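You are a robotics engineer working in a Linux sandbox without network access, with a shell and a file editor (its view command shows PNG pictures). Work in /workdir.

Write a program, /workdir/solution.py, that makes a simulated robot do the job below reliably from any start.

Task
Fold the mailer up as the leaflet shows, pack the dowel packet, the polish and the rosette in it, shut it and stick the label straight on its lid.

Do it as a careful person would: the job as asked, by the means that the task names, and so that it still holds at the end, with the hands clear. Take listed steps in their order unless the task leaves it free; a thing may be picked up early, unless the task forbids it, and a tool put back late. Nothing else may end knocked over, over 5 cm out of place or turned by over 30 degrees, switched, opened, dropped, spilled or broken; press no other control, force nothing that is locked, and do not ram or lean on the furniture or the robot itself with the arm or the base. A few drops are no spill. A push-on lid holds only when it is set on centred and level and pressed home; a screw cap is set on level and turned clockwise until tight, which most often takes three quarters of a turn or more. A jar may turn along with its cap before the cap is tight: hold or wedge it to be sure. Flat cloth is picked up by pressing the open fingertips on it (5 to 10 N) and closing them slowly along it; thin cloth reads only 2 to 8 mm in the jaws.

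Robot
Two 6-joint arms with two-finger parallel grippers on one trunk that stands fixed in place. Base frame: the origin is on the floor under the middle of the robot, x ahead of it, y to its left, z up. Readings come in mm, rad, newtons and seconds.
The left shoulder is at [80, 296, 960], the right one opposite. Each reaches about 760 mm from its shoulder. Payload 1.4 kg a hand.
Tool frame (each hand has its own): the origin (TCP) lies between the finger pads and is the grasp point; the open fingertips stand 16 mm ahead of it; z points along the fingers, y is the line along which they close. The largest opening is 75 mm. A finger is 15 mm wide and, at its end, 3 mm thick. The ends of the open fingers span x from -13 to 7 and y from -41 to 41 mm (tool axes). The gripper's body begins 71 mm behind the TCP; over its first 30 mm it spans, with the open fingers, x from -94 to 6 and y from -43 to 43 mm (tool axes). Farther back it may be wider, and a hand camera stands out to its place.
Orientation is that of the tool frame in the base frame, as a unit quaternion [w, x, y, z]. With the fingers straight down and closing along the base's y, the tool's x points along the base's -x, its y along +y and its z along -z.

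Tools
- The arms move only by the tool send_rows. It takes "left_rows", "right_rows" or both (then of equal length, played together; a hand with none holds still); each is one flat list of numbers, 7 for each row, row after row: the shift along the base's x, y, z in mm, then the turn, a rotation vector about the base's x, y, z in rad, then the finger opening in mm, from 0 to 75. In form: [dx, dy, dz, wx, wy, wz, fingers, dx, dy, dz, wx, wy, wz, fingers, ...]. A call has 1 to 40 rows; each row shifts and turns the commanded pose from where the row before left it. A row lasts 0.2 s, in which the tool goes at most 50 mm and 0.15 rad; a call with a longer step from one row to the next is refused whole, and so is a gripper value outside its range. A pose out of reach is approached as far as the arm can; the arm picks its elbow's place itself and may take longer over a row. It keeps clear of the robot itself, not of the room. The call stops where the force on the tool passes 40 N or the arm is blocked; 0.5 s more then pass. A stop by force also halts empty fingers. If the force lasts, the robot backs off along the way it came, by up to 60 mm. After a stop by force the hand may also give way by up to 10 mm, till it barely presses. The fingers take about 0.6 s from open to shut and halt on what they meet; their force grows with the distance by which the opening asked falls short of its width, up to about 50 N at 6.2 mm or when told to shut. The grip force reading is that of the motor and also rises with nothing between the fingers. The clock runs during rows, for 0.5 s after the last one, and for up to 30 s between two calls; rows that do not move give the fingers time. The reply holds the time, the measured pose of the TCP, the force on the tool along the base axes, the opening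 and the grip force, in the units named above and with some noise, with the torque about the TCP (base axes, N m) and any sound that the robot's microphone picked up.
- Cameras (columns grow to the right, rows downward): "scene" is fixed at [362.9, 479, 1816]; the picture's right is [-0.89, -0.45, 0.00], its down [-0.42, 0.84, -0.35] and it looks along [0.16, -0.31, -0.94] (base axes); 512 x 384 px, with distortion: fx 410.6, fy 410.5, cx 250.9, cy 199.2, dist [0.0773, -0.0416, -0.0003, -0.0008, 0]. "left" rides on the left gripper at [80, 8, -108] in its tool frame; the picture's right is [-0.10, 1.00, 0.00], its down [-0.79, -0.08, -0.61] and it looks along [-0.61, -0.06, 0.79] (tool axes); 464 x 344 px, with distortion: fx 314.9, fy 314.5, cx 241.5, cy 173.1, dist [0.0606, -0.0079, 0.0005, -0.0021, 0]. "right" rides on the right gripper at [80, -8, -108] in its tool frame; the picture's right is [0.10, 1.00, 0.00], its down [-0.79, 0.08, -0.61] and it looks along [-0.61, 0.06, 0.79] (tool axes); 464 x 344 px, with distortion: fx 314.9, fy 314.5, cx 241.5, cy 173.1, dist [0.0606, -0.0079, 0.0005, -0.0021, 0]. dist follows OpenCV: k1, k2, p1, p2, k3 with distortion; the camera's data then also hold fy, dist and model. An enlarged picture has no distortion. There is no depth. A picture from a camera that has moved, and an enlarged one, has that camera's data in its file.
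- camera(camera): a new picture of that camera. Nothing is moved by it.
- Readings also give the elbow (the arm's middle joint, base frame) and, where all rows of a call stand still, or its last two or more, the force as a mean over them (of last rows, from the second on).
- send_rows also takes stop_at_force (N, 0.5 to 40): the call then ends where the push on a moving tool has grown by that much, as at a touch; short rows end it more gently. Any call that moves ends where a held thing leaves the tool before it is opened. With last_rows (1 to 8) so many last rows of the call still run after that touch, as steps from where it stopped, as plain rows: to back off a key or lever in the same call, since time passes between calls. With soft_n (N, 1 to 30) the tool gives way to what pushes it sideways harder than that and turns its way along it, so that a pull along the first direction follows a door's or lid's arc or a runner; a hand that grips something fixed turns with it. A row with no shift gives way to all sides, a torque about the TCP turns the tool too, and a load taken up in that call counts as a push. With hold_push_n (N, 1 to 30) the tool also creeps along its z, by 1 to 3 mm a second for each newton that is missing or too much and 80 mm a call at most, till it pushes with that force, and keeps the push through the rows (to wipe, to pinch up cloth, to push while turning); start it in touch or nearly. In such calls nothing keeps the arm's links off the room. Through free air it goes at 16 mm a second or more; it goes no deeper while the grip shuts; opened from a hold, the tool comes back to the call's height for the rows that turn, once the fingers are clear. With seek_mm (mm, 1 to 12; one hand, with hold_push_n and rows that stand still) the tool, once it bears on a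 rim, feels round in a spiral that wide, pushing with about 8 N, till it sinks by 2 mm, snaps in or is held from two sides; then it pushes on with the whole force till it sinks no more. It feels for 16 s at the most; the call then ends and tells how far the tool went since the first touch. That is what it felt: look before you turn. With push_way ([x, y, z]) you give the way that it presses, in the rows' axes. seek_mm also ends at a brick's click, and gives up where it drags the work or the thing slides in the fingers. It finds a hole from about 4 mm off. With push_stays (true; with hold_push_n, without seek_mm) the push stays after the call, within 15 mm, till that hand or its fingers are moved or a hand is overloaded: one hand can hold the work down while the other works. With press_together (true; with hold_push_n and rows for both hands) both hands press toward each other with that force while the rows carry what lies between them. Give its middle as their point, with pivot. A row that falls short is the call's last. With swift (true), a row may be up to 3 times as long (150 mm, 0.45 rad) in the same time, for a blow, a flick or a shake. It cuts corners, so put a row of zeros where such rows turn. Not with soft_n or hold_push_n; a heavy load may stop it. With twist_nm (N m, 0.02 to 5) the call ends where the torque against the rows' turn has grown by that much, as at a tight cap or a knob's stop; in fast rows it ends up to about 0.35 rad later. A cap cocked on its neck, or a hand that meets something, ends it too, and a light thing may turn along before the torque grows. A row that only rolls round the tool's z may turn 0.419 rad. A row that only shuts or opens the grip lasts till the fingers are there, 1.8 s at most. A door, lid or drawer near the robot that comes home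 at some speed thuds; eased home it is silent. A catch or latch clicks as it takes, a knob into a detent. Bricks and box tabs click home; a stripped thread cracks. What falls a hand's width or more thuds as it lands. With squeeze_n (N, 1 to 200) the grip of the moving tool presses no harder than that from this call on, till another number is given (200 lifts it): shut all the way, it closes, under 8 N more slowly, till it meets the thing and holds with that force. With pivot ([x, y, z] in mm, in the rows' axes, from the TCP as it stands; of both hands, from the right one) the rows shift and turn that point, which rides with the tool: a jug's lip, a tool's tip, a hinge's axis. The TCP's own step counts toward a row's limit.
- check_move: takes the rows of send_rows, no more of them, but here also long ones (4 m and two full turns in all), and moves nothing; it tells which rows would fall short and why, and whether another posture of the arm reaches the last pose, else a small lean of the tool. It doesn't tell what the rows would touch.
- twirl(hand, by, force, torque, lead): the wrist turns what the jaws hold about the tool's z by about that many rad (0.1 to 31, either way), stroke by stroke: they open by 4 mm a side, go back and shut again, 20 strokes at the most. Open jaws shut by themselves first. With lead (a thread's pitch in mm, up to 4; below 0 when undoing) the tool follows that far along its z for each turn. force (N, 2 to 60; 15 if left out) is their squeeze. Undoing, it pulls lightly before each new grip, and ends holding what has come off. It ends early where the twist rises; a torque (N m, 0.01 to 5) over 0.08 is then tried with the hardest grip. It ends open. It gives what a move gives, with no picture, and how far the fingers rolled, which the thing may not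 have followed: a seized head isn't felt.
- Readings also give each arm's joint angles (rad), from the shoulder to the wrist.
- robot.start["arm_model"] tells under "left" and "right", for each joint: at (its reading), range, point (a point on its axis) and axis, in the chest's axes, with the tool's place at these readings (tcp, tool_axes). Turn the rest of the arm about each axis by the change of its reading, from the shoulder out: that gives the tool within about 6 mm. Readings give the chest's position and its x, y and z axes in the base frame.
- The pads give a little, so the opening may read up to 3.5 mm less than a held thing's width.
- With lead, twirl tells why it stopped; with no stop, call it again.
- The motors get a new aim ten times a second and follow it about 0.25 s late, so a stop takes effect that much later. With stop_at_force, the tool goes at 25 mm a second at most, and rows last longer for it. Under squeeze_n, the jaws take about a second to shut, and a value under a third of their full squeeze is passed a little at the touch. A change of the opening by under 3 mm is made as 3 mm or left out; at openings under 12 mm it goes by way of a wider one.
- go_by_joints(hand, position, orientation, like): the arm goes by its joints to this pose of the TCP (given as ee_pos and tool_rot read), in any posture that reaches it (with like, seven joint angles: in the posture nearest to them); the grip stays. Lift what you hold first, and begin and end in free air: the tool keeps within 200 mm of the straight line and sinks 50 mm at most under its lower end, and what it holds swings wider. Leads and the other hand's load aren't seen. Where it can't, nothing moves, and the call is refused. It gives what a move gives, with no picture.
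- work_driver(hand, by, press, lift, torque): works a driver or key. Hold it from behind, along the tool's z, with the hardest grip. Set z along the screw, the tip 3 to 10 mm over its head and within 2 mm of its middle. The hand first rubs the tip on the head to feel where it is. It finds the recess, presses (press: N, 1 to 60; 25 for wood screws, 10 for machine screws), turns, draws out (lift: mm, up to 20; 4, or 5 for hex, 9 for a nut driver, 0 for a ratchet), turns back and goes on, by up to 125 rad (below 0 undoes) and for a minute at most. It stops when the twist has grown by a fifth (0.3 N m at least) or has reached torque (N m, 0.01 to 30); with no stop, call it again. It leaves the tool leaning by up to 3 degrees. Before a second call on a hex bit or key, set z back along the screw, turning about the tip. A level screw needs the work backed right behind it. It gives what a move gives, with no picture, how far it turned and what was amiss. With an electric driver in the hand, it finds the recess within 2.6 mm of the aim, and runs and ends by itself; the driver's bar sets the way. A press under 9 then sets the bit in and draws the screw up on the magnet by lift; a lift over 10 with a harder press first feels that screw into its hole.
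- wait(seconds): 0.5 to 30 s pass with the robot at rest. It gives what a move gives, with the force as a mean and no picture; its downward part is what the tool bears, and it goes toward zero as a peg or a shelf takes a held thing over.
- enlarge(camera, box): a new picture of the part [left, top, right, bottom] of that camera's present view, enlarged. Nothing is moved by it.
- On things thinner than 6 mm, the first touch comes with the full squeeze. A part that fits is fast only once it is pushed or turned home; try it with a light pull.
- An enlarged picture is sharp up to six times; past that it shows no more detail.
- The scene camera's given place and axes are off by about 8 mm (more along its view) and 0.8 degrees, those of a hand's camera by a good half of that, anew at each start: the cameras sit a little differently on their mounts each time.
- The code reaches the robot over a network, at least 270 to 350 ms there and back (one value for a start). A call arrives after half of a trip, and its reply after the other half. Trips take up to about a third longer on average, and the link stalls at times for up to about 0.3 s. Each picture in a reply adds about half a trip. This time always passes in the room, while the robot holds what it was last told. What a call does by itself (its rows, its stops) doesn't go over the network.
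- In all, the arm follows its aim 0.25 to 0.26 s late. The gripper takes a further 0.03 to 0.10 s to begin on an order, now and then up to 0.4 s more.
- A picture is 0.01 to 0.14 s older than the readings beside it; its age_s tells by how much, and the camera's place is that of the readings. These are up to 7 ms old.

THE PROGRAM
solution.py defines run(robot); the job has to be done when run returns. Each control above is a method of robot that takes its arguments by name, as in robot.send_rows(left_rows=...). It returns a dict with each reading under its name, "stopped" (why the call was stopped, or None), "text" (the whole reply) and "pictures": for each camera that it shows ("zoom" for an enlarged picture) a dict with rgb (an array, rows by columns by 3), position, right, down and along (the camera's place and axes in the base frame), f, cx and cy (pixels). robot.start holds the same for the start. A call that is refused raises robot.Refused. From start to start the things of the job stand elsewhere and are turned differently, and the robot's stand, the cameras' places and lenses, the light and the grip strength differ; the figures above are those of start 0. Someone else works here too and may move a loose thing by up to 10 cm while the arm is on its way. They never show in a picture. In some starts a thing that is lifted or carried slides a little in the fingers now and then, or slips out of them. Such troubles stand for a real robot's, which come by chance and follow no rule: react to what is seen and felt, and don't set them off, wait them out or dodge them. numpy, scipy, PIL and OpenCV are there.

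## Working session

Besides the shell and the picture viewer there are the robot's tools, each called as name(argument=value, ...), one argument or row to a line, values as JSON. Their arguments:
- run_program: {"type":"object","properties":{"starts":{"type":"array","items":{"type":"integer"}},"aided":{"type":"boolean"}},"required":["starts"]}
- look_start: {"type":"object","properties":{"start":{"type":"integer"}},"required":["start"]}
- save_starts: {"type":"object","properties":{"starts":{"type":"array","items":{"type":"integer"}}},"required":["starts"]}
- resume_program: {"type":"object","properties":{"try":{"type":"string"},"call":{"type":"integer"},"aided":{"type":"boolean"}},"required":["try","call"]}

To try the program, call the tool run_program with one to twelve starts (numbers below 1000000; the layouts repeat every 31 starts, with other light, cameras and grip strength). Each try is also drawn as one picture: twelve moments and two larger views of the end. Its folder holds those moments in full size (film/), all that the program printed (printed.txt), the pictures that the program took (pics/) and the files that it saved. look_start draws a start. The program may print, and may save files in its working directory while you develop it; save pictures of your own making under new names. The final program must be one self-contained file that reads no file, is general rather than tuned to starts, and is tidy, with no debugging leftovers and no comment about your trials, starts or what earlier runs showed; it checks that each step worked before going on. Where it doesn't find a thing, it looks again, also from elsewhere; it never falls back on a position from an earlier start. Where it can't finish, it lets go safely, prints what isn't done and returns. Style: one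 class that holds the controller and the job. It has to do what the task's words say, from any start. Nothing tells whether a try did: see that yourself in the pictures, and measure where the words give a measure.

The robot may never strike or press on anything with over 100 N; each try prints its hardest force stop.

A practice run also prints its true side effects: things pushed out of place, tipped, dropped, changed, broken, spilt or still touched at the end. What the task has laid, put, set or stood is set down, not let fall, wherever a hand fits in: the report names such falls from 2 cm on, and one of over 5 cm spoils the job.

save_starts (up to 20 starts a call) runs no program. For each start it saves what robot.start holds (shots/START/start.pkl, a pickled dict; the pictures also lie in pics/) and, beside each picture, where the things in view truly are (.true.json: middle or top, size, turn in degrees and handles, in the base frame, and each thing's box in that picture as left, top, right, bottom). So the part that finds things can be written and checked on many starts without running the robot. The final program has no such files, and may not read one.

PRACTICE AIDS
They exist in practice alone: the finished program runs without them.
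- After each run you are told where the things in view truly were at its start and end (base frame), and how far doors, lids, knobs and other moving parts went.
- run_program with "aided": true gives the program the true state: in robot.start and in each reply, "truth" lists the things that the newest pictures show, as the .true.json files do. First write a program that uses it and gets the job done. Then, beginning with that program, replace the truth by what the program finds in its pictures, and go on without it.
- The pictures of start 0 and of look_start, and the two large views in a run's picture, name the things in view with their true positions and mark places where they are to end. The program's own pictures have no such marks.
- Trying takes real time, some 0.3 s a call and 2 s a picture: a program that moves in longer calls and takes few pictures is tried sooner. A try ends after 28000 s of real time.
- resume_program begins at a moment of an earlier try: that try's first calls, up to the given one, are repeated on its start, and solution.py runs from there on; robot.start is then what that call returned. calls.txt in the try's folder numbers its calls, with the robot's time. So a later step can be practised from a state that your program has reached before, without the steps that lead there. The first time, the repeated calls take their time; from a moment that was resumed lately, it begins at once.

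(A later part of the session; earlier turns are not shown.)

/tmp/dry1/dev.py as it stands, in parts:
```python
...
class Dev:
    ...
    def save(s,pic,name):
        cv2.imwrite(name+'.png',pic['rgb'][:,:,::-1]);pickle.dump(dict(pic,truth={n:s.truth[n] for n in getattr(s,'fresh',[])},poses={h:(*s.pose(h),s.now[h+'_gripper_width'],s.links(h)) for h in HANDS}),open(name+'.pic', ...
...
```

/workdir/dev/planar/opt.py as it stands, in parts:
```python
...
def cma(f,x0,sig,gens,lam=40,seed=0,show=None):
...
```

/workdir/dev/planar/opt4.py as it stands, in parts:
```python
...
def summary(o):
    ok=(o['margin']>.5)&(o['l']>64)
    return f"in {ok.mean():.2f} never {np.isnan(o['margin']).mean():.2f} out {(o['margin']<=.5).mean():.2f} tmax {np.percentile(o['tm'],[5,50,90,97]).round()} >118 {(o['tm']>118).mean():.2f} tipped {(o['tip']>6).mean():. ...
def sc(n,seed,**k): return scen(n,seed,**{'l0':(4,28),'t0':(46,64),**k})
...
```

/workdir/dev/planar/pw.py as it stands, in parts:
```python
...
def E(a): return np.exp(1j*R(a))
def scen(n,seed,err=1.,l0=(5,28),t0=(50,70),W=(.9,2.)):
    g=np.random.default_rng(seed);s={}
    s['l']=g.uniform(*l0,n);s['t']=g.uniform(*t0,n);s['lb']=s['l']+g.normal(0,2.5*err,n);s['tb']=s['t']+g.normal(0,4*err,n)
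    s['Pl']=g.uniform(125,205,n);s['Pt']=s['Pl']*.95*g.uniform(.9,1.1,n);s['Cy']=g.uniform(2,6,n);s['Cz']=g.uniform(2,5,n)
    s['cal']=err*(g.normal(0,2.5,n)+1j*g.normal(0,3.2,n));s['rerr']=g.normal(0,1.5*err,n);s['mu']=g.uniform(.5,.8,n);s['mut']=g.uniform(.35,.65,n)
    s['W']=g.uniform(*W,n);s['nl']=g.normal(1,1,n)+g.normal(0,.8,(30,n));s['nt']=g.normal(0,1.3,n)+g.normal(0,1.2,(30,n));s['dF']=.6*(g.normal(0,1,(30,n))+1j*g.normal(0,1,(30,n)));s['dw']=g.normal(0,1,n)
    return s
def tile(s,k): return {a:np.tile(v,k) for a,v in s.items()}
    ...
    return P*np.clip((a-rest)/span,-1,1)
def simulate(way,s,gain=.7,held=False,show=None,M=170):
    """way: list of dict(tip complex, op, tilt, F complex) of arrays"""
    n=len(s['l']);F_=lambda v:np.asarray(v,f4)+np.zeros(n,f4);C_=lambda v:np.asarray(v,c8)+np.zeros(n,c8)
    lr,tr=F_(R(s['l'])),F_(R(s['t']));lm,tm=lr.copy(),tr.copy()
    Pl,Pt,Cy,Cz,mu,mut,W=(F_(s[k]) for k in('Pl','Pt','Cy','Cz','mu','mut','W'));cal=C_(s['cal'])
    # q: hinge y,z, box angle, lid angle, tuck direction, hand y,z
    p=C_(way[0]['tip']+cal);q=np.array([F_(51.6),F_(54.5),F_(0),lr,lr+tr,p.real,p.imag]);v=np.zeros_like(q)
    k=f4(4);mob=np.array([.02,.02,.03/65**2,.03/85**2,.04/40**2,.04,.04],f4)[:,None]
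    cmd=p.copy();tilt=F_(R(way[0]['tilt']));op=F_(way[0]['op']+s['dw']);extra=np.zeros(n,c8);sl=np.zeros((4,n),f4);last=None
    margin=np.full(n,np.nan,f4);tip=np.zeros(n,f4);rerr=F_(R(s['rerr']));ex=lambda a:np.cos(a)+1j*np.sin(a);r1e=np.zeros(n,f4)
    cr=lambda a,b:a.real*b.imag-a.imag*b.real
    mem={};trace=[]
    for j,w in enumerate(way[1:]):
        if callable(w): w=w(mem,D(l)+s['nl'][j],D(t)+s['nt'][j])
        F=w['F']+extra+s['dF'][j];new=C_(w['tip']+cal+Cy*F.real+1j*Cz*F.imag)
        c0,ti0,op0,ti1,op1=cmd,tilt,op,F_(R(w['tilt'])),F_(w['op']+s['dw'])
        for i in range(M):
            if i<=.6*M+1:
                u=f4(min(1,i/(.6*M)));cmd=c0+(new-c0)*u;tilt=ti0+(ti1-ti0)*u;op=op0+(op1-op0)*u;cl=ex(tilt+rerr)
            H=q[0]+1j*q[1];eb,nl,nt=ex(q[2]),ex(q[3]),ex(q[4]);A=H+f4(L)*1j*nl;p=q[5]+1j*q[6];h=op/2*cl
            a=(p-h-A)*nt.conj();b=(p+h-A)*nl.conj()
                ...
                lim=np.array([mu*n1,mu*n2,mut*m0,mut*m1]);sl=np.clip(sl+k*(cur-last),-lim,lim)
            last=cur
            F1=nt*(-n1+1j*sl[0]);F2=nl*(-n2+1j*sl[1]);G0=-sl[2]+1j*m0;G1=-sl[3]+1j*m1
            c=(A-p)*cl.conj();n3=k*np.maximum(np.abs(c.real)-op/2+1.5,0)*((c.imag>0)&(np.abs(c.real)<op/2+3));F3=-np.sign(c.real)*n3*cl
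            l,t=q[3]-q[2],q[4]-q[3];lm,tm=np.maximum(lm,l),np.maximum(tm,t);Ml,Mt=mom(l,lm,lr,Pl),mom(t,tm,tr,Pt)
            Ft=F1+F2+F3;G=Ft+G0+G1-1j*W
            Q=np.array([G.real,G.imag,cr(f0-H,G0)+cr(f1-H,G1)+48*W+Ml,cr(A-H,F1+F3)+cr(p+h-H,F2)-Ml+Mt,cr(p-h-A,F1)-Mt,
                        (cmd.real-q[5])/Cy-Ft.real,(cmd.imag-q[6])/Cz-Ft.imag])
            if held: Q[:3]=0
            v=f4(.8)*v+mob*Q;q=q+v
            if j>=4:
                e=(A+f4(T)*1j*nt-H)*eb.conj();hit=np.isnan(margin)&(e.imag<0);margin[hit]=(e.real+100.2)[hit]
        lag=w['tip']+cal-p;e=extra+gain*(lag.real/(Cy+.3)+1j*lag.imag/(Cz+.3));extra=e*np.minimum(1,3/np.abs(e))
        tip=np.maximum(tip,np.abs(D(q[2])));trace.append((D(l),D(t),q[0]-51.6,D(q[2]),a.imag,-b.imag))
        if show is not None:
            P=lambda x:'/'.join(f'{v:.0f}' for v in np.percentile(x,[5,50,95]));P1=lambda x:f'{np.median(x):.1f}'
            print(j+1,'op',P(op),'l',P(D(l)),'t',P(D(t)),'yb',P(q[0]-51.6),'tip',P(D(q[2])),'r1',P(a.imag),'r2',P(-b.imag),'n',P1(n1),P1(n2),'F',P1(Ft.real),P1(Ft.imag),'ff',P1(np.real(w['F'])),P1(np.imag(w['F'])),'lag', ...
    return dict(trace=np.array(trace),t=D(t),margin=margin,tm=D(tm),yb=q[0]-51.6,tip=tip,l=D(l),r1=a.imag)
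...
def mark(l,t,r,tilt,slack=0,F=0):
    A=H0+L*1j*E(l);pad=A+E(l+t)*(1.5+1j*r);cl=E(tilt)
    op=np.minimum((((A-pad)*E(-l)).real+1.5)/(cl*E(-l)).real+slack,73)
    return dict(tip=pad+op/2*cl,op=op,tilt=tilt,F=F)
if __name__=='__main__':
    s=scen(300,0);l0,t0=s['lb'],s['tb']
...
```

```bash
cd /workdir/dev/planar; python3 - <<'E'
s=open('pw.py').read()
s=s.replace("s['Pl']=g.uniform(125,205,n);s['Pt']=s['Pl']*.95*g.uniform(.9,1.1,n)","s['Pl']=g.uniform(100,180,n);s['Pt']=s['Pl']*g.uniform(.7,1.05,n);s['gap']=np.maximum(g.normal(-1,2.5,n),0);s['Cb']=g.uniform(.5,3,n)")
s=s.replace("s['mu']=g.uniform(.5,.8,n);s['mut']=g.uniform(.35,.65,n)","s['mu']=.15+.55*g.random(n)**2;s['mut']=g.uniform(.3,.55,n)").replace("W=(.9,2.)","W=(.45,1.3)")
s=s.replace("held=False,show","held=False,prop=False,show").replace("            if held: Q[:3]=0\n","            if held: Q[:3]=0\n            if prop:\n                fb=-np.maximum(q[0]-51.6+12*q[2]-gap,0)/Cb;Q[0]+=fb;Q[2]+=12*fb\n").replace("    mem={};trace=[]\n","    mem={};trace=[];gap,Cb=F_(s['gap']),F_(s['Cb'])\n").replace("if j>=4:","if j>=2:").replace("3/np.abs(e))","3/(np.abs(e)+1e-6))")
open('pw.py','w').write(s)
E
cat > opt6.py <<'E'
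from opt import cma
from pw import *
import sys
PROP=int(sys.argv[1])
# l offset, t, r, tilt, slack, Fy, Fz
X0=np.array([(0,0,33,0,6,0,0),(0,15,34,0,3,0,1.1),(-4,83,36,0,1,.5,1.8),(4,98,37,0,0,.9,2.1),(0,0,0,0,0,.9,2.1)],float)
def way(x,s,least):
    x=x.reshape(5,7,-1);m=[];lim=least[np.arange(len(s['l']))%len(least)]
    seat=np.clip(s['lb']+12,40,50)
    for i,(l,t,r,tilt,slack,Fy,Fz) in enumerate(x[:4]):
        if i<2: l,t=l*i+s['lb']+(seat-s['lb'])*.5*i,t*i+s['tb']
        else: l=l+seat
        if i==3: tilt=tilt+seat-40
        m.append(mark(l,t,r,np.maximum(tilt,lim),slack,(Fy-1j*Fz)*(i>0)))
    l4,t4,r4,tilt4,sl4=l,t,r,tilt,slack
    def held(goal,last,trim):
        def f(mem,l,t):
            if trim:
                mem['u']=mem.get('u',0)+.5*np.clip(109-t,-8,12);mem['low']=mem.get('low',0)+.6*np.clip(last-l,-8,8)
            w=mark(goal,t4,r4,np.maximum(tilt4+goal-l4+x[4,3],lim),sl4,x[4,5]-1j*x[4,6])
            return {**w,'op':m[-1]['op'],'tip':w['tip']+E(goal)*(-1j*mem.get('u',0)-mem.get('low',0))}
        return f
    g=[l4,l4+(58-l4)/2,58,70]
    return [{**m[0],'tip':m[0]['tip']+18j}]+m+[m[-1]]+[held(g[1],g[0],1),held(g[1],g[1],0),held(g[2],g[1],1),held(g[2],g[2],0),held(g[3],g[2],1),held(g[3],g[3],0)]
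def cost(o):
    mg=np.nan_to_num(o['margin'],nan=-12)
    return np.clip((2-mg)/3,0,1)+np.clip((3-mg)/60,0,1)+np.clip((o['tm']-115)/10,0,2)+np.clip((o['tip']-3)/10,0,1)+np.abs(o['yb'])/150+np.clip((66-o['l'])/6,0,1)+np.clip((o['r1']-41)/12,0,1)+np.clip((22-o['r1'])/12,0,1)
def summary(o):
    ok=(o['margin']>.5)&(o['l']>64)
    return f"in {ok.mean():.2f} never {np.isnan(o['margin']).mean():.2f} out {(o['margin']<=.5).mean():.2f} tmax {np.percentile(o['tm'],[5,50,90,97]).round()} >118 {(o['tm']>118).mean():.2f} tipped {(o['tip']>6).mean():.2f} yb {np.percentile(o['yb'],[5,95]).round()} r1 {np.percentile(o['r1'],[5,50,95]).round()}"
def sc(n,seed,**k): return scen(n,seed,**{'l0':(4,28),'t0':(46,64),**k})
def report(x,LIMS):
    np.set_printoptions(suppress=True,linewidth=150);print(x.reshape(5,7).round(1))
    s=sc(600,999);o=simulate(way(x[:,None],s,LIMS),s,show=1,prop=PROP);print(summary(o))
    print('other',summary(simulate(way(x[:,None],s,LIMS),s,prop=1-PROP)))
    for k in (dict(l0=(4,12)),dict(l0=(32,40),t0=(52,66)),dict(l0=(44,50),t0=(52,66)),dict(err=1.6),dict(W=(.4,.5)),dict(t0=(40,50)),dict(t0=(58,70))):
        s=sc(600,5,**k);print(k,summary(simulate(way(x[:,None],s,LIMS),s,M=300,prop=PROP)))
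if __name__=='__main__':
    LIMS=np.array([-5,0,0],float)
    if len(sys.argv)<3: report(X0.ravel(),LIMS);exit()
    n=90;sig=np.tile([2.5,4,2.5,4,2.5,.35,.35],5)
    def f(X,it):
        s=sc(n,it);r=sc(n,it,l0=(32,42),t0=(54,68))
        for k in s: s[k][...,:n//6]=r[k][...,:n//6]
        s=tile(s,len(X));o=simulate(way(np.repeat(X,n,0).T,s,LIMS),s,prop=PROP);x=X.reshape(-1,5,7)
        reg=(((X-X0.ravel())/sig)**2).mean(1)*.01+(np.maximum(x[:,:,2]-39,0)**2).sum(1)*.01
        return cost(o).reshape(len(X),n).mean(1)+reg
    x=cma(f,X0.ravel(),sig*.8,int(sys.argv[2]),seed=1);np.save(f'x6_{PROP}.npy',x);report(x,LIMS)
E
python3 opt6.py 1; (OMP_NUM_THREADS=1 python3 opt6.py 0 80 > o0.txt & OMP_NUM_THREADS=1 python3 opt6.py 1 80 > o1.txt; wait); cat o0.txt o1.txt
```

```text
[[ 0.   0.  33.   0.   6.   0.   0. ]
 [ 0.  15.  34.   0.   3.   0.   1.1]
 [-4.  83.  36.   0.   1.   0.5  1.8]
 [ 4.  98.  37.   0.   0.   0.9  2.1]
 [ 0.   0.   0.   0.   0.   0.9  2.1]]
1 op 30/35/40 l 6/15/27 t 48/56/67 yb 0/0/0 tip -0/-0/-0 r1 24/33/40 r2 -22/-12/1 n 0.0 0.0 F 0.0 -0.0 ff 0.0 0.0 lag -4/-0/4 -4/-1/3
2 op 36/40/44 l 18/27/36 t 58/69/82 yb -1/-0/0 tip -0/-0/0 r1 27/35/45 r2 -4/5/15 n 1.2 0.0 F 0.1 -1.2 ff 0.0 -1.1 lag -4/0/4 -4/-0/3
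3 op 45/47/48 l 30/37/43 t 65/79/89 yb -2/0/1 tip -0/-0/0 r1 27/36/41 r2 15/21/27 n 1.9 0.0 F 0.7 -2.0 ff 0.5 -1.8 lag -4/0/4 -4/-1/4
4 op 52/53/55 l 38/45/53 t 74/90/100 yb -1/0/3 tip -0/-0/-0 r1 28/36/43 r2 32/37/44 n 2.6 0.9 F 1.4 -2.7 ff 0.9 -2.1 lag -3/2/7 -5/-1/2
5 op 52/53/55 l 39/46/53 t 77/91/101 yb -1/1/4 tip -0/-0/-0 r1 28/35/42 r2 33/39/46 n 2.7 0.4 F 1.6 -2.5 ff 0.9 -2.1 lag -2/1/5 -3/0/4
6 op 52/53/55 l 44/52/58 t 83/98/108 yb -0/1/5 tip -0/-0/-0 r1 28/37/44 r2 37/42/50 n 3.0 0.8 F 2.0 -2.7 ff 0.9 -2.1 lag -2/2/7 -4/-1/3
7 op 52/53/55 l 44/52/59 t 83/100/111 yb -0/2/6 tip -0/-0/-0 r1 28/36/44 r2 38/43/52 n 3.0 0.6 F 2.1 -2.4 ff 0.9 -2.1 lag -3/1/6 -3/0/4
8 op 52/53/55 l 48/57/64 t 83/105/115 yb -0/2/7 tip -0/-0/0 r1 29/38/46 r2 40/46/61 n 2.9 1.2 F 2.2 -2.4 ff 0.9 -2.1 lag -5/1/7 -3/-0/4
9 op 52/53/55 l 43/58/63 t 70/106/117 yb -0/2/8 tip -0/-0/0 r1 28/38/46 r2 42/48/64 n 2.8 1.0 F 2.1 -2.2 ff 0.9 -2.1 lag -6/0/4 -2/1/4
10 op 52/53/55 l 46/65/72 t 66/106/116 yb -4/2/8 tip -0/-0/0 r1 27/40/46 r2 42/48/76 n 2.4 2.7 F 1.6 -2.5 ff 0.9 -2.1 lag -17/-1/5 -5/-1/4
11 op 52/53/55 l 43/67/75 t 63/106/116 yb -11/2/8 tip -0/-0/0 r1 25/38/45 r2 43/49/76 n 2.4 2.5 F 1.6 -2.2 ff 0.9 -2.1 lag -11/-0/4 -3/1/4
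in 0.52 never 0.26 out 0.16 tmax [102. 113. 119. 122.] >118 0.14 tipped 0.00 yb [-11.   8.] r1 [25. 38. 45.]
other in 0.16 never 0.05 out 0.79 tmax [ 77.  94. 109. 113.] >118 0.00 tipped 0.00 yb [ 0. 41.] r1 [28. 35. 41.]
{'l0': (4, 12)} in 0.52 never 0.22 out 0.19 tmax [ 80. 112. 118. 121.] >118 0.10 tipped 0.00 yb [-20.   8.] r1 [21. 37. 45.]
{'l0': (32, 40), 't0': (52, 66)} in 0.38 never 0.17 out 0.32 tmax [102. 114. 121. 125.] >118 0.23 tipped 0.00 yb [-12.  10.] r1 [24. 35. 46.]
{'l0': (44, 50), 't0': (52, 66)} in 0.15 never 0.02 out 0.80 tmax [ 63. 109. 123. 129.] >118 0.24 tipped 0.00 yb [-0. 13.] r1 [ 1. 29. 45.]
{'err': 1.6} in 0.42 never 0.27 out 0.24 tmax [ 63. 112. 119. 123.] >118 0.14 tipped 0.00 yb [-24.   8.] r1 [14. 36. 45.]
{'W': (0.4, 0.5)} in 0.50 never 0.18 out 0.23 tmax [102. 112. 119. 122.] >118 0.14 tipped 0.00 yb [-26.   9.] r1 [21. 37. 45.]
{'t0': (40, 50)} in 0.37 never 0.26 out 0.29 tmax [ 60. 112. 120. 123.] >118 0.18 tipped 0.01 yb [-22.   9.] r1 [ 1. 34. 45.]
{'t0': (58, 70)} in 0.71 never 0.09 out 0.15 tmax [101. 110. 116. 118.] >118 0.05 tipped 0.00 yb [-1.  7.] r1 [28. 39. 45.]
0 1.48 0.93
20 1.178 0.84
40 1.28 0.76
60 1.208 0.82
[[  0.8  10.2  34.2   5.1   1.8  -0.4  -0.4]
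 [ -5.4  19.6  36.5  -0.9  11.5   0.9   0.5]
 [ -7.4  72.   39.1  -4.4  -0.2  -1.3   1.1]
 [  3.5 106.5  38.4  -9.3  -1.4   1.    2.9]
 [ -1.2   4.7  -1.9   0.    4.4   1.    1.7]]
1 op 27/31/35 l 6/15/27 t 48/56/67 yb 0/0/0 tip -0/-0/-0 r1 25/34/42 r2 -26/-16/-5 n 0.0 0.0 F 0.0 -0.0 ff 0.0 0.0 lag -4/-0/4 -4/-1/3
2 op 47/51/54 l 14/23/32 t 56/69/85 yb -0/0/1 tip -0/-0/0 r1 25/34/42 r2 -4/7/18 n 1.2 0.0 F 0.2 -1.1 ff 0.9 -0.5 lag -7/-2/1 -6/-2/2
3 op 44/46/49 l 31/35/40 t 57/66/74 yb -3/-0/0 tip 0/0/0 r1 33/39/43 r2 4/10/18 n 0.7 0.9 F -0.4 -1.2 ff -1.3 -1.1 lag 0/4/9 -4/1/5
4 op 51/53/58 l 38/44/52 t 82/100/111 yb -2/1/7 tip -1/-0/-0 r1 31/38/43 r2 35/44/54 n 3.0 2.4 F 1.6 -3.6 ff 1.0 -2.9 lag -4/1/7 -6/-2/2
5 op 51/53/58 l 39/45/56 t 73/102/113 yb -2/1/16 tip -1/-0/-0 r1 28/37/43 r2 36/46/56 n 2.9 2.3 F 1.5 -3.2 ff 1.0 -2.9 lag -4/-1/4 -3/1/5
6 op 51/53/58 l 42/49/63 t 67/105/116 yb -2/2/25 tip -1/-0/-0 r1 24/36/42 r2 37/49/57 n 3.0 3.2 F 1.6 -3.7 ff 1.0 -1.7 lag -5/0/5 -10/-5/-1
7 op 51/53/58 l 44/51/67 t 60/106/116 yb -2/2/30 tip -1/-0/0 r1 22/34/41 r2 37/50/59 n 3.0 3.5 F 1.5 -3.8 ff 1.0 -1.7 lag -5/-0/4 -7/-3/2
8 op 51/53/58 l 51/59/73 t 61/105/116 yb -3/3/37 tip -1/-0/0 r1 20/33/40 r2 37/51/59 n 3.0 4.2 F 1.6 -4.0 ff 1.0 -1.7 lag -5/0/6 -7/-2/3
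9 op 51/53/58 l 54/62/75 t 59/103/116 yb -2/4/40 tip -1/-0/0 r1 18/30/39 r2 36/51/60 n 2.9 3.9 F 1.5 -3.6 ff 1.0 -1.7 lag -5/0/5 -5/0/4
10 op 51/53/58 l 66/74/83 t 60/101/115 yb -2/9/44 tip -1/-0/0 r1 19/30/38 r2 33/50/59 n 2.6 3.8 F 1.5 -3.1 ff 1.0 -1.7 lag -5/0/6 -3/1/7
11 op 51/53/58 l 67/75/82 t 59/97/114 yb -1/12/47 tip -1/-0/0 r1 20/29/37 r2 31/49/59 n 2.5 3.1 F 1.2 -2.5 ff 1.0 -1.7 lag -5/-1/4 -2/2/6
in 0.51 never 0.03 out 0.46 tmax [ 85. 110. 117. 121.] >118 0.07 tipped 0.01 yb [-1. 47.] r1 [20. 29. 37.]
other in 0.76 never 0.09 out 0.12 tmax [108. 115. 123. 128.] >118 0.29 tipped 0.00 yb [-10.   7.] r1 [22. 32. 41.]
{'l0': (4, 12)} in 0.51 never 0.07 out 0.42 tmax [ 84. 111. 118. 121.] >118 0.09 tipped 0.01 yb [-6. 46.] r1 [13. 28. 36.]
{'l0': (32, 40), 't0': (52, 66)} in 0.05 never 0.01 out 0.94 tmax [ 79.  92. 104. 110.] >118 0.00 tipped 0.01 yb [14. 46.] r1 [26. 35. 41.]
{'l0': (44, 50), 't0': (52, 66)} in 0.00 never 0.00 out 0.99 tmax [72. 84. 93. 98.] >118 0.00 tipped 0.04 yb [32. 45.] r1 [23. 32. 39.]
{'err': 1.6} in 0.37 never 0.12 out 0.51 tmax [ 62. 106. 117. 121.] >118 0.07 tipped 0.01 yb [-29.  49.] r1 [-0. 27. 36.]
{'W': (0.4, 0.5)} in 0.36 never 0.03 out 0.61 tmax [ 82. 106. 116. 119.] >118 0.06 tipped 0.01 yb [-1. 49.] r1 [20. 28. 36.]
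{'t0': (40, 50)} in 0.24 never 0.03 out 0.73 tmax [ 69.  88. 115. 119.] >118 0.05 tipped 0.01 yb [ 1. 51.] r1 [18. 27. 34.]
{'t0': (58, 70)} in 0.64 never 0.07 out 0.29 tmax [ 98. 112. 118. 121.] >118 0.09 tipped 0.01 yb [-32.  40.] r1 [10. 28. 36.]
0 1.325 0.97
20 0.594 1.53
40 0.566 1.31
60 0.399 1.05
[[ -1.8  -9.5  29.6  -3.3   1.9  -0.1  -0.6]
 [ -0.2  30.7  33.  -10.    5.3   1.1   2.1]
 [  3.9  65.   38.7   2.2   0.4  -0.6   1.2]
 [  5.6 108.4  33.6  37.7   3.8   0.7   2.7]
 [  0.5  11.9   5.3   6.    4.4  -0.5   3.4]]
1 op 23/28/32 l 6/15/27 t 48/56/66 yb 0/0/0 tip -0/-0/-0 r1 21/29/37 r2 -20/-11/-1 n 0.0 0.0 F 0.0 -0.0 ff 0.0 0.0 lag -4/-0/4 -4/-1/3
2 op 41/44/48 l 20/29/38 t 66/80/96 yb -0/0/1 tip -0/-0/-0 r1 22/30/37 r2 7/17/28 n 2.4 0.0 F 0.9 -2.2 ff 1.1 -2.1 lag -6/-1/3 -5/-1/3
3 op 47/49/50 l 39/43/48 t 58/67/76 yb -6/-1/0 tip 0/0/1 r1 35/39/43 r2 9/15/22 n 0.8 1.3 F -0.6 -1.3 ff -0.6 -1.2 lag -4/1/5 -4/0/4
4 op 36/38/40 l 42/46/52 t 85/98/108 yb -4/1/4 tip -0/-0/-0 r1 34/37/39 r2 3/10/16 n 3.0 1.2 F 2.0 -2.6 ff 0.7 -2.7 lag 1/5/12 -3/1/5
5 op 36/38/40 l 41/45/50 t 89/102/113 yb -1/2/5 tip -0/-0/-0 r1 34/37/40 r2 5/12/19 n 3.0 0.6 F 2.1 -2.3 ff 0.7 -2.7 lag -2/2/7 -3/1/5
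6 op 36/38/40 l 50/53/57 t 94/103/111 yb -0/2/5 tip -0/-0/0 r1 35/37/40 r2 4/10/15 n 2.9 1.0 F 2.1 -2.2 ff -0.5 -3.4 lag 1/5/10 -0/3/8
7 op 36/38/40 l 49/52/56 t 96/105/113 yb 0/2/6 tip -0/-0/0 r1 35/38/40 r2 5/10/16 n 3.0 0.4 F 2.2 -2.0 ff -0.5 -3.4 lag -1/3/7 -2/2/6
8 op 36/38/40 l 53/57/60 t 101/108/116 yb 0/2/6 tip -0/-0/0 r1 36/38/41 r2 7/11/17 n 3.0 0.3 F 2.4 -1.9 ff -0.5 -3.4 lag -2/2/7 -3/1/5
9 op 36/38/40 l 53/57/60 t 102/109/117 yb 1/3/7 tip -0/-0/0 r1 36/38/41 r2 7/12/18 n 2.9 0.3 F 2.3 -1.8 ff -0.5 -3.4 lag -2/1/6 -2/1/5
10 op 36/38/40 l 65/68/72 t 101/108/115 yb 1/3/7 tip -0/-0/0 r1 36/38/40 r2 7/11/16 n 2.8 0.7 F 2.4 -1.5 ff -0.5 -3.4 lag -3/2/6 -3/1/5
11 op 36/38/40 l 66/69/72 t 101/107/114 yb 1/3/7 tip -0/-0/0 r1 36/38/40 r2 7/11/16 n 2.8 0.7 F 2.4 -1.3 ff -0.5 -3.4 lag -2/1/6 -1/2/6
in 0.95 never 0.01 out 0.04 tmax [107. 112. 118. 121.] >118 0.10 tipped 0.00 yb [1. 7.] r1 [36. 38. 40.]
other in 0.06 never 0.32 out 0.62 tmax [ 85.  99. 108. 112.] >118 0.01 tipped 0.00 yb [13. 47.] r1 [35. 39. 59.]
{'l0': (4, 12)} in 0.94 never 0.00 out 0.06 tmax [107. 112. 118. 121.] >118 0.11 tipped 0.00 yb [1. 7.] r1 [36. 38. 40.]
{'l0': (32, 40), 't0': (52, 66)} in 0.89 never 0.00 out 0.10 tmax [106. 112. 118. 123.] >118 0.10 tipped 0.00 yb [1. 8.] r1 [35. 38. 40.]
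{'l0': (44, 50), 't0': (52, 66)} in 0.64 never 0.00 out 0.35 tmax [ 77. 111. 119. 124.] >118 0.12 tipped 0.00 yb [ 1. 10.] r1 [11. 37. 41.]
{'err': 1.6} in 0.89 never 0.04 out 0.07 tmax [104. 112. 119. 123.] >118 0.13 tipped 0.00 yb [1. 8.] r1 [33. 38. 40.]
{'W': (0.4, 0.5)} in 0.94 never 0.00 out 0.06 tmax [106. 112. 118. 121.] >118 0.10 tipped 0.00 yb [1. 8.] r1 [36. 38. 40.]
{'t0': (40, 50)} in 0.86 never 0.06 out 0.08 tmax [ 76. 112. 118. 123.] >118 0.11 tipped 0.00 yb [0. 8.] r1 [ 6. 38. 40.]
{'t0': (58, 70)} in 0.91 never 0.00 out 0.08 tmax [107. 112. 118. 121.] >118 0.10 tipped 0.00 yb [1. 7.] r1 [36. 38. 40.]
```

```bash
cd /workdir/dev/planar; cat > opt7.py <<'E'
from opt import cma
from pw import *
import sys
# l offset, t, r, tilt, slack, Fy, Fz
X0=np.array([(0,0,30,0,4,0,0),(0,28,32,0,5,1,2),(4,65,36,2,0,-.6,1.2),(6,104,33,36,2,1.2,2.4),(0,0,0,4,0,1.5,2.2)],float)
def way(x,s,lims):
    x=x.reshape(5,7,-1);m=[];lim=lims[np.arange(len(s['l']))%len(lims)].T
    seat=np.clip(s['lb']+12,40,50)
    for i,(l,t,r,tilt,slack,Fy,Fz) in enumerate(x[:4]):
        if i<2: l,t=l*i+s['lb']+(seat-s['lb'])*.5*i,t*i+s['tb']
        else: l=l+seat
        if i==3: tilt=tilt+seat-40
        m.append(mark(l,t,r,np.clip(tilt,*lim),slack,(Fy-1j*Fz)*(i>0)))
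    l4,t4,r4,tilt4,sl4=l,t,r,tilt,slack
    def held(goal,last,trim):
        def f(mem,l,t):
            if trim:
                mem['u']=mem.get('u',0)+.5*np.clip(109-t,-8,12);mem['low']=mem.get('low',0)+1.1*np.clip(last-l,-8,8)
            w=mark(goal,t4,r4,np.clip(tilt4+goal-l4+x[4,3],*lim),sl4,x[4,5]-1j*x[4,6])
            return {**w,'tip':w['tip']+E(goal)*(-1j*mem.get('u',0)-mem.get('low',0))}
        return f
    g=[l4,l4+(58-l4)/2,58,68]
    return [{**m[0],'tip':m[0]['tip']+18j}]+m+[m[-1]]+[held(g[1],g[0],1),held(g[1],g[1],0),held(g[2],g[1],1),held(g[2],g[2],0),held(g[3],g[2],1),held(g[3],g[3],0)]
def cost(o):
    mg=np.nan_to_num(o['margin'],nan=-12)
    return np.clip((2-mg)/3,0,1)+np.clip((3-mg)/60,0,1)+np.clip((o['tm']-115)/10,0,2)+np.clip((o['tip']-3)/10,0,1)+np.abs(o['yb'])/150+np.clip((65-o['l'])/6,0,1)+np.clip((o['r1']-35)/12,0,1)+np.clip((22-o['r1'])/12,0,1)
def summary(o):
    ok=(o['margin']>.5)&(o['l']>63)
    return f"in {ok.mean():.2f} never {np.isnan(o['margin']).mean():.2f} out {(o['margin']<=.5).mean():.2f} tmax {np.percentile(o['tm'],[5,50,90,97]).round()} >118 {(o['tm']>118).mean():.2f} tipped {(o['tip']>6).mean():.2f} yb {np.percentile(o['yb'],[5,95]).round()} r1 {np.percentile(o['r1'],[5,50,95]).round()}"
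def sc(n,seed,**k): return scen(n,seed,**{'l0':(4,28),'t0':(46,64),**k})
def report(x,LIMS):
    np.set_printoptions(suppress=True,linewidth=150);print(x.reshape(5,7).round(1))
    s=sc(600,999);o=simulate(way(x[:,None],s,LIMS),s,show=1,prop=1);print(summary(o))
    for lim in np.array([(-10,70),(0,70),(0,50),(0,40),(10,60),(20,60),(30,60)]): print(lim,summary(simulate(way(x[:,None],s,lim[None]),s,M=300,prop=1)))
    for k in (dict(l0=(4,12)),dict(l0=(32,40),t0=(52,66)),dict(l0=(44,50),t0=(52,66)),dict(err=1.6),dict(W=(.4,.5)),dict(t0=(40,50)),dict(t0=(58,70))):
        s=sc(600,5,**k);print(k,summary(simulate(way(x[:,None],s,LIMS),s,M=300,prop=1)))
if __name__=='__main__':
    LIMS=np.array(eval(sys.argv[1]),float)
    n=90;sig=np.tile([2.5,4,2.5,4,2.5,.35,.35],5)
    def f(X,it):
        s=sc(n,it);r=sc(n,it,l0=(32,46),t0=(54,68))
        for k in s: s[k][...,:n//5]=r[k][...,:n//5]
        s=tile(s,len(X));o=simulate(way(np.repeat(X,n,0).T,s,LIMS),s,prop=1);x=X.reshape(-1,5,7)
        reg=(((X-X0.ravel())/sig)**2).mean(1)*.006+(np.maximum(x[:,:,2]-39,0)**2).sum(1)*.01
        return cost(o).reshape(len(X),n).mean(1)+reg
    x=cma(f,X0.ravel(),sig*.8,int(sys.argv[2]),seed=1);np.save(f'x7_{sys.argv[3]}.npy',x);report(x,LIMS)
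E
(OMP_NUM_THREADS=1 python3 opt7.py "[(0,50),(0,60),(10,60)]" 100 a > o0.txt & OMP_NUM_THREADS=1 python3 opt7.py "[(15,50),(20,60),(25,60)]" 100 b > o1.txt; wait); cat o0.txt o1.txt
```

```text
0 0.673 0.97
20 0.44 0.77
40 0.527 0.65
60 0.403 0.53
80 0.407 0.49
[[  1.3  -2.8  27.   -0.1  -0.1  -0.    0.3]
 [ -3.2  38.1  32.6  -0.5   3.2   0.8   1.9]
 [  6.2  61.8  38.6   6.    2.9  -1.    1.8]
 [  9.6 107.7  28.   28.1   4.8   0.5   2.4]
 [ -0.6   2.8  -1.3   8.6  -8.4   0.5   1.8]]
1 op 19/23/27 l 6/16/27 t 48/56/67 yb 0/0/0 tip -0/-0/-0 r1 18/27/34 r2 -21/-12/-4 n 0.0 0.0 F 0.0 -0.0 ff 0.0 0.0 lag -4/-0/4 -4/-1/3
2 op 37/40/43 l 20/29/38 t 64/80/96 yb -0/0/1 tip -1/-0/-0 r1 18/27/34 r2 2/12/22 n 2.7 0.0 F 1.0 -2.5 ff 0.8 -1.9 lag -4/1/5 -7/-2/2
3 op 45/48/50 l 41/45/50 t 59/67/75 yb -5/-0/0 tip 0/0/1 r1 36/40/44 r2 5/12/20 n 0.7 1.3 F -0.6 -1.4 ff -1.0 -1.8 lag -4/1/5 -1/3/7
4 op 34/36/37 l 43/48/54 t 80/93/105 yb -3/1/4 tip -0/-0/-0 r1 30/33/35 r2 7/13/19 n 3.1 1.5 F 2.2 -2.8 ff 0.5 -2.4 lag 1/5/11 -5/-2/3
5 op 34/36/37 l 44/48/53 t 84/98/110 yb -0/2/5 tip -0/-0/-0 r1 30/33/35 r2 9/16/23 n 3.3 1.0 F 2.4 -2.7 ff 0.5 -2.4 lag -1/3/7 -4/-0/3
6 op 33/34/36 l 48/52/55 t 94/104/115 yb 0/2/6 tip -0/-0/-0 r1 31/33/36 r2 9/14/20 n 3.4 1.0 F 2.6 -2.5 ff 0.5 -1.8 lag -3/2/7 -6/-1/3
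7 op 33/34/36 l 48/52/56 t 94/106/118 yb 0/3/7 tip -0/-0/-0 r1 31/34/37 r2 10/15/22 n 3.4 1.0 F 2.5 -2.4 ff 0.5 -1.8 lag -4/1/6 -4/-0/3
8 op 33/34/36 l 52/56/61 t 100/108/119 yb 0/3/7 tip -0/-0/0 r1 31/34/37 r2 12/17/22 n 3.3 1.4 F 2.5 -2.3 ff 0.5 -1.8 lag -6/1/5 -4/-0/4
9 op 33/34/36 l 53/57/61 t 100/109/119 yb 1/3/7 tip -0/-0/0 r1 31/34/37 r2 13/17/23 n 3.2 1.3 F 2.5 -2.1 ff 0.5 -1.8 lag -4/0/4 -3/1/4
10 op 33/34/36 l 62/66/70 t 100/108/117 yb 1/3/8 tip -0/-0/0 r1 32/34/37 r2 13/17/23 n 3.1 2.1 F 2.5 -2.0 ff 0.5 -1.8 lag -6/1/5 -4/0/4
11 op 33/34/36 l 63/67/72 t 99/108/116 yb 1/3/8 tip -0/-0/0 r1 31/34/37 r2 13/18/24 n 3.1 1.8 F 2.4 -1.7 ff 0.5 -1.8 lag -3/0/4 -2/1/5
in 0.86 never 0.01 out 0.08 tmax [107. 113. 120. 124.] >118 0.19 tipped 0.00 yb [1. 8.] r1 [31. 34. 37.]
[-10  70] in 0.86 never 0.01 out 0.08 tmax [107. 113. 121. 125.] >118 0.20 tipped 0.00 yb [1. 8.] r1 [31. 34. 37.]
[ 0 70] in 0.86 never 0.01 out 0.08 tmax [107. 113. 121. 125.] >118 0.20 tipped 0.00 yb [1. 8.] r1 [31. 34. 37.]
[ 0 50] in 0.81 never 0.01 out 0.13 tmax [107. 113. 121. 125.] >118 0.18 tipped 0.00 yb [1. 8.] r1 [31. 34. 37.]
[ 0 40] in 0.72 never 0.01 out 0.19 tmax [107. 113. 121. 126.] >118 0.19 tipped 0.00 yb [1. 8.] r1 [30. 33. 37.]
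[10 60] in 0.85 never 0.01 out 0.08 tmax [107. 113. 120. 125.] >118 0.19 tipped 0.00 yb [1. 8.] r1 [31. 34. 37.]
[20 60] in 0.57 never 0.35 out 0.05 tmax [ 70. 110. 119. 123.] >118 0.12 tipped 0.00 yb [-0.  7.] r1 [ 8. 33. 39.]
[30 60] in 0.17 never 0.79 out 0.01 tmax [ 69.  89. 114. 119.] >118 0.04 tipped 0.00 yb [-0.  5.] r1 [ 5. 31. 46.]
{'l0': (4, 12)} in 0.82 never 0.01 out 0.12 tmax [107. 113. 121. 126.] >118 0.17 tipped 0.00 yb [1. 8.] r1 [31. 34. 37.]
{'l0': (32, 40), 't0': (52, 66)} in 0.80 never 0.01 out 0.12 tmax [107. 113. 121. 125.] >118 0.17 tipped 0.00 yb [1. 9.] r1 [31. 34. 37.]
{'l0': (44, 50), 't0': (52, 66)} in 0.59 never 0.03 out 0.29 tmax [ 74. 113. 121. 128.] >118 0.18 tipped 0.01 yb [ 0. 10.] r1 [ 9. 33. 37.]
{'err': 1.6} in 0.79 never 0.03 out 0.14 tmax [105. 113. 121. 127.] >118 0.19 tipped 0.00 yb [1. 8.] r1 [31. 34. 37.]
{'W': (0.4, 0.5)} in 0.82 never 0.01 out 0.13 tmax [107. 113. 121. 125.] >118 0.17 tipped 0.00 yb [1. 9.] r1 [31. 34. 37.]
{'t0': (40, 50)} in 0.75 never 0.10 out 0.12 tmax [ 69. 113. 121. 126.] >118 0.18 tipped 0.00 yb [-2.  8.] r1 [ 0. 33. 36.]
{'t0': (58, 70)} in 0.79 never 0.01 out 0.17 tmax [107. 112. 118. 122.] >118 0.11 tipped 0.00 yb [0. 7.] r1 [31. 33. 36.]
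0 1.461 0.96
20 0.666 1.33
40 0.772 1.25
60 0.499 1.03
80 0.495 0.67
[[  0.9 -10.6  34.1   7.1   2.4  -0.2  -2.2]
 [  8.3  49.5  29.1   9.8  12.8   1.    1.9]
 [  9.8  74.5  33.8 -10.4   4.6  -0.7   2. ]
 [ 11.4 109.3  25.1  30.5   7.    0.2   2.7]
 [ -0.6  -5.7  -5.3   5.6 -15.2   0.1   2.7]]
1 op 27/31/35 l 6/15/27 t 48/56/67 yb 0/0/0 tip -0/-0/-0 r1 25/34/41 r2 -34/-24/-14 n 0.0 0.0 F 0.0 -0.0 ff 0.0 0.0 lag -4/-0/4 -4/-1/3
2 op 42/44/47 l 22/32/42 t 79/95/111 yb 0/1/2 tip -0/-0/-0 r1 25/35/44 r2 2/12/24 n 3.1 0.0 F 1.5 -2.7 ff 1.0 -1.9 lag -4/1/6 -10/-3/2
3 op 41/43/47 l 44/49/54 t 65/76/87 yb -3/0/2 tip -0/0/0 r1 33/38/41 r2 4/12/21 n 1.4 1.2 F 0.1 -1.6 ff -0.7 -2.0 lag -3/2/6 -1/3/7
4 op 33/35/36 l 46/50/56 t 79/93/106 yb -1/2/5 tip -0/-0/-0 r1 29/32/34 r2 7/13/21 n 3.1 1.3 F 2.2 -2.6 ff 0.2 -2.7 lag 1/6/12 -3/1/6
5 op 33/35/36 l 45/49/54 t 84/98/110 yb 0/2/5 tip -0/-0/-0 r1 29/32/35 r2 8/15/22 n 3.3 0.6 F 2.4 -2.5 ff 0.2 -2.7 lag -1/3/7 -3/1/4
6 op 32/34/35 l 49/53/57 t 91/104/115 yb 0/3/6 tip -0/-0/-0 r1 30/32/35 r2 10/15/22 n 3.5 0.9 F 2.7 -2.6 ff 0.1 -2.7 lag -2/2/7 -4/0/4
7 op 32/34/35 l 48/53/57 t 91/106/118 yb 0/3/7 tip -0/-0/0 r1 30/33/36 r2 11/16/24 n 3.5 0.9 F 2.6 -2.4 ff 0.1 -2.7 lag -4/1/6 -3/1/4
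8 op 32/34/35 l 51/56/60 t 98/108/118 yb 0/3/7 tip -0/-0/0 r1 30/33/36 r2 13/18/24 n 3.4 1.2 F 2.6 -2.3 ff 0.1 -2.7 lag -5/1/6 -3/0/5
9 op 32/34/35 l 52/56/61 t 98/108/118 yb 0/3/8 tip -0/-0/0 r1 30/33/36 r2 13/18/25 n 3.3 1.2 F 2.5 -2.2 ff 0.1 -2.7 lag -4/0/5 -3/1/4
10 op 32/34/35 l 61/66/70 t 99/108/116 yb 0/3/8 tip -0/-0/0 r1 30/33/36 r2 13/18/24 n 3.2 2.1 F 2.5 -2.0 ff 0.1 -2.7 lag -5/1/6 -4/0/4
11 op 32/34/35 l 61/67/71 t 98/107/115 yb 1/3/8 tip -0/-0/0 r1 30/33/35 r2 13/18/24 n 3.1 1.8 F 2.5 -1.8 ff 0.1 -2.7 lag -3/1/6 -2/1/5
in 0.82 never 0.03 out 0.10 tmax [105. 113. 120. 124.] >118 0.16 tipped 0.00 yb [1. 8.] r1 [30. 33. 35.]
[-10  70] in 0.55 never 0.30 out 0.12 tmax [ 93. 111. 120. 126.] >118 0.16 tipped 0.26 yb [-124.    8.] r1 [-56.  32.  35.]
[ 0 70] in 0.77 never 0.04 out 0.14 tmax [106. 113. 120. 125.] >118 0.17 tipped 0.04 yb [-4.  8.] r1 [30. 33. 36.]
[ 0 50] in 0.74 never 0.04 out 0.17 tmax [106. 113. 120. 125.] >118 0.17 tipped 0.04 yb [-3.  8.] r1 [29. 32. 36.]
[ 0 40] in 0.67 never 0.04 out 0.24 tmax [105. 113. 120. 125.] >118 0.17 tipped 0.04 yb [-1.  8.] r1 [28. 32. 36.]
[10 60] in 0.79 never 0.04 out 0.13 tmax [105. 113. 120. 125.] >118 0.16 tipped 0.01 yb [0. 8.] r1 [30. 33. 36.]
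[20 60] in 0.82 never 0.03 out 0.10 tmax [106. 113. 120. 125.] >118 0.16 tipped 0.00 yb [1. 9.] r1 [30. 33. 36.]
[30 60] in 0.72 never 0.16 out 0.08 tmax [ 92. 112. 120. 125.] >118 0.14 tipped 0.00 yb [0. 8.] r1 [20. 32. 37.]
{'l0': (4, 12)} in 0.79 never 0.05 out 0.12 tmax [103. 113. 120. 124.] >118 0.17 tipped 0.01 yb [0. 8.] r1 [30. 32. 36.]
{'l0': (32, 40), 't0': (52, 66)} in 0.75 never 0.01 out 0.16 tmax [106. 112. 120. 126.] >118 0.17 tipped 0.00 yb [1. 9.] r1 [30. 33. 36.]
{'l0': (44, 50), 't0': (52, 66)} in 0.49 never 0.01 out 0.46 tmax [ 76. 111. 120. 127.] >118 0.14 tipped 0.01 yb [ 0. 10.] r1 [ 9. 32. 36.]
{'err': 1.6} in 0.71 never 0.12 out 0.13 tmax [ 61. 113. 121. 126.] >118 0.20 tipped 0.01 yb [0. 8.] r1 [11. 32. 36.]
{'W': (0.4, 0.5)} in 0.80 never 0.04 out 0.12 tmax [105. 113. 121. 125.] >118 0.17 tipped 0.01 yb [1. 9.] r1 [30. 33. 36.]
{'t0': (40, 50)} in 0.59 never 0.23 out 0.12 tmax [ 59. 111. 120. 125.] >118 0.15 tipped 0.00 yb [-7.  8.] r1 [-4. 32. 35.]
{'t0': (58, 70)} in 0.81 never 0.04 out 0.11 tmax [106. 112. 119. 123.] >118 0.14 tipped 0.01 yb [0. 8.] r1 [30. 33. 36.]
```

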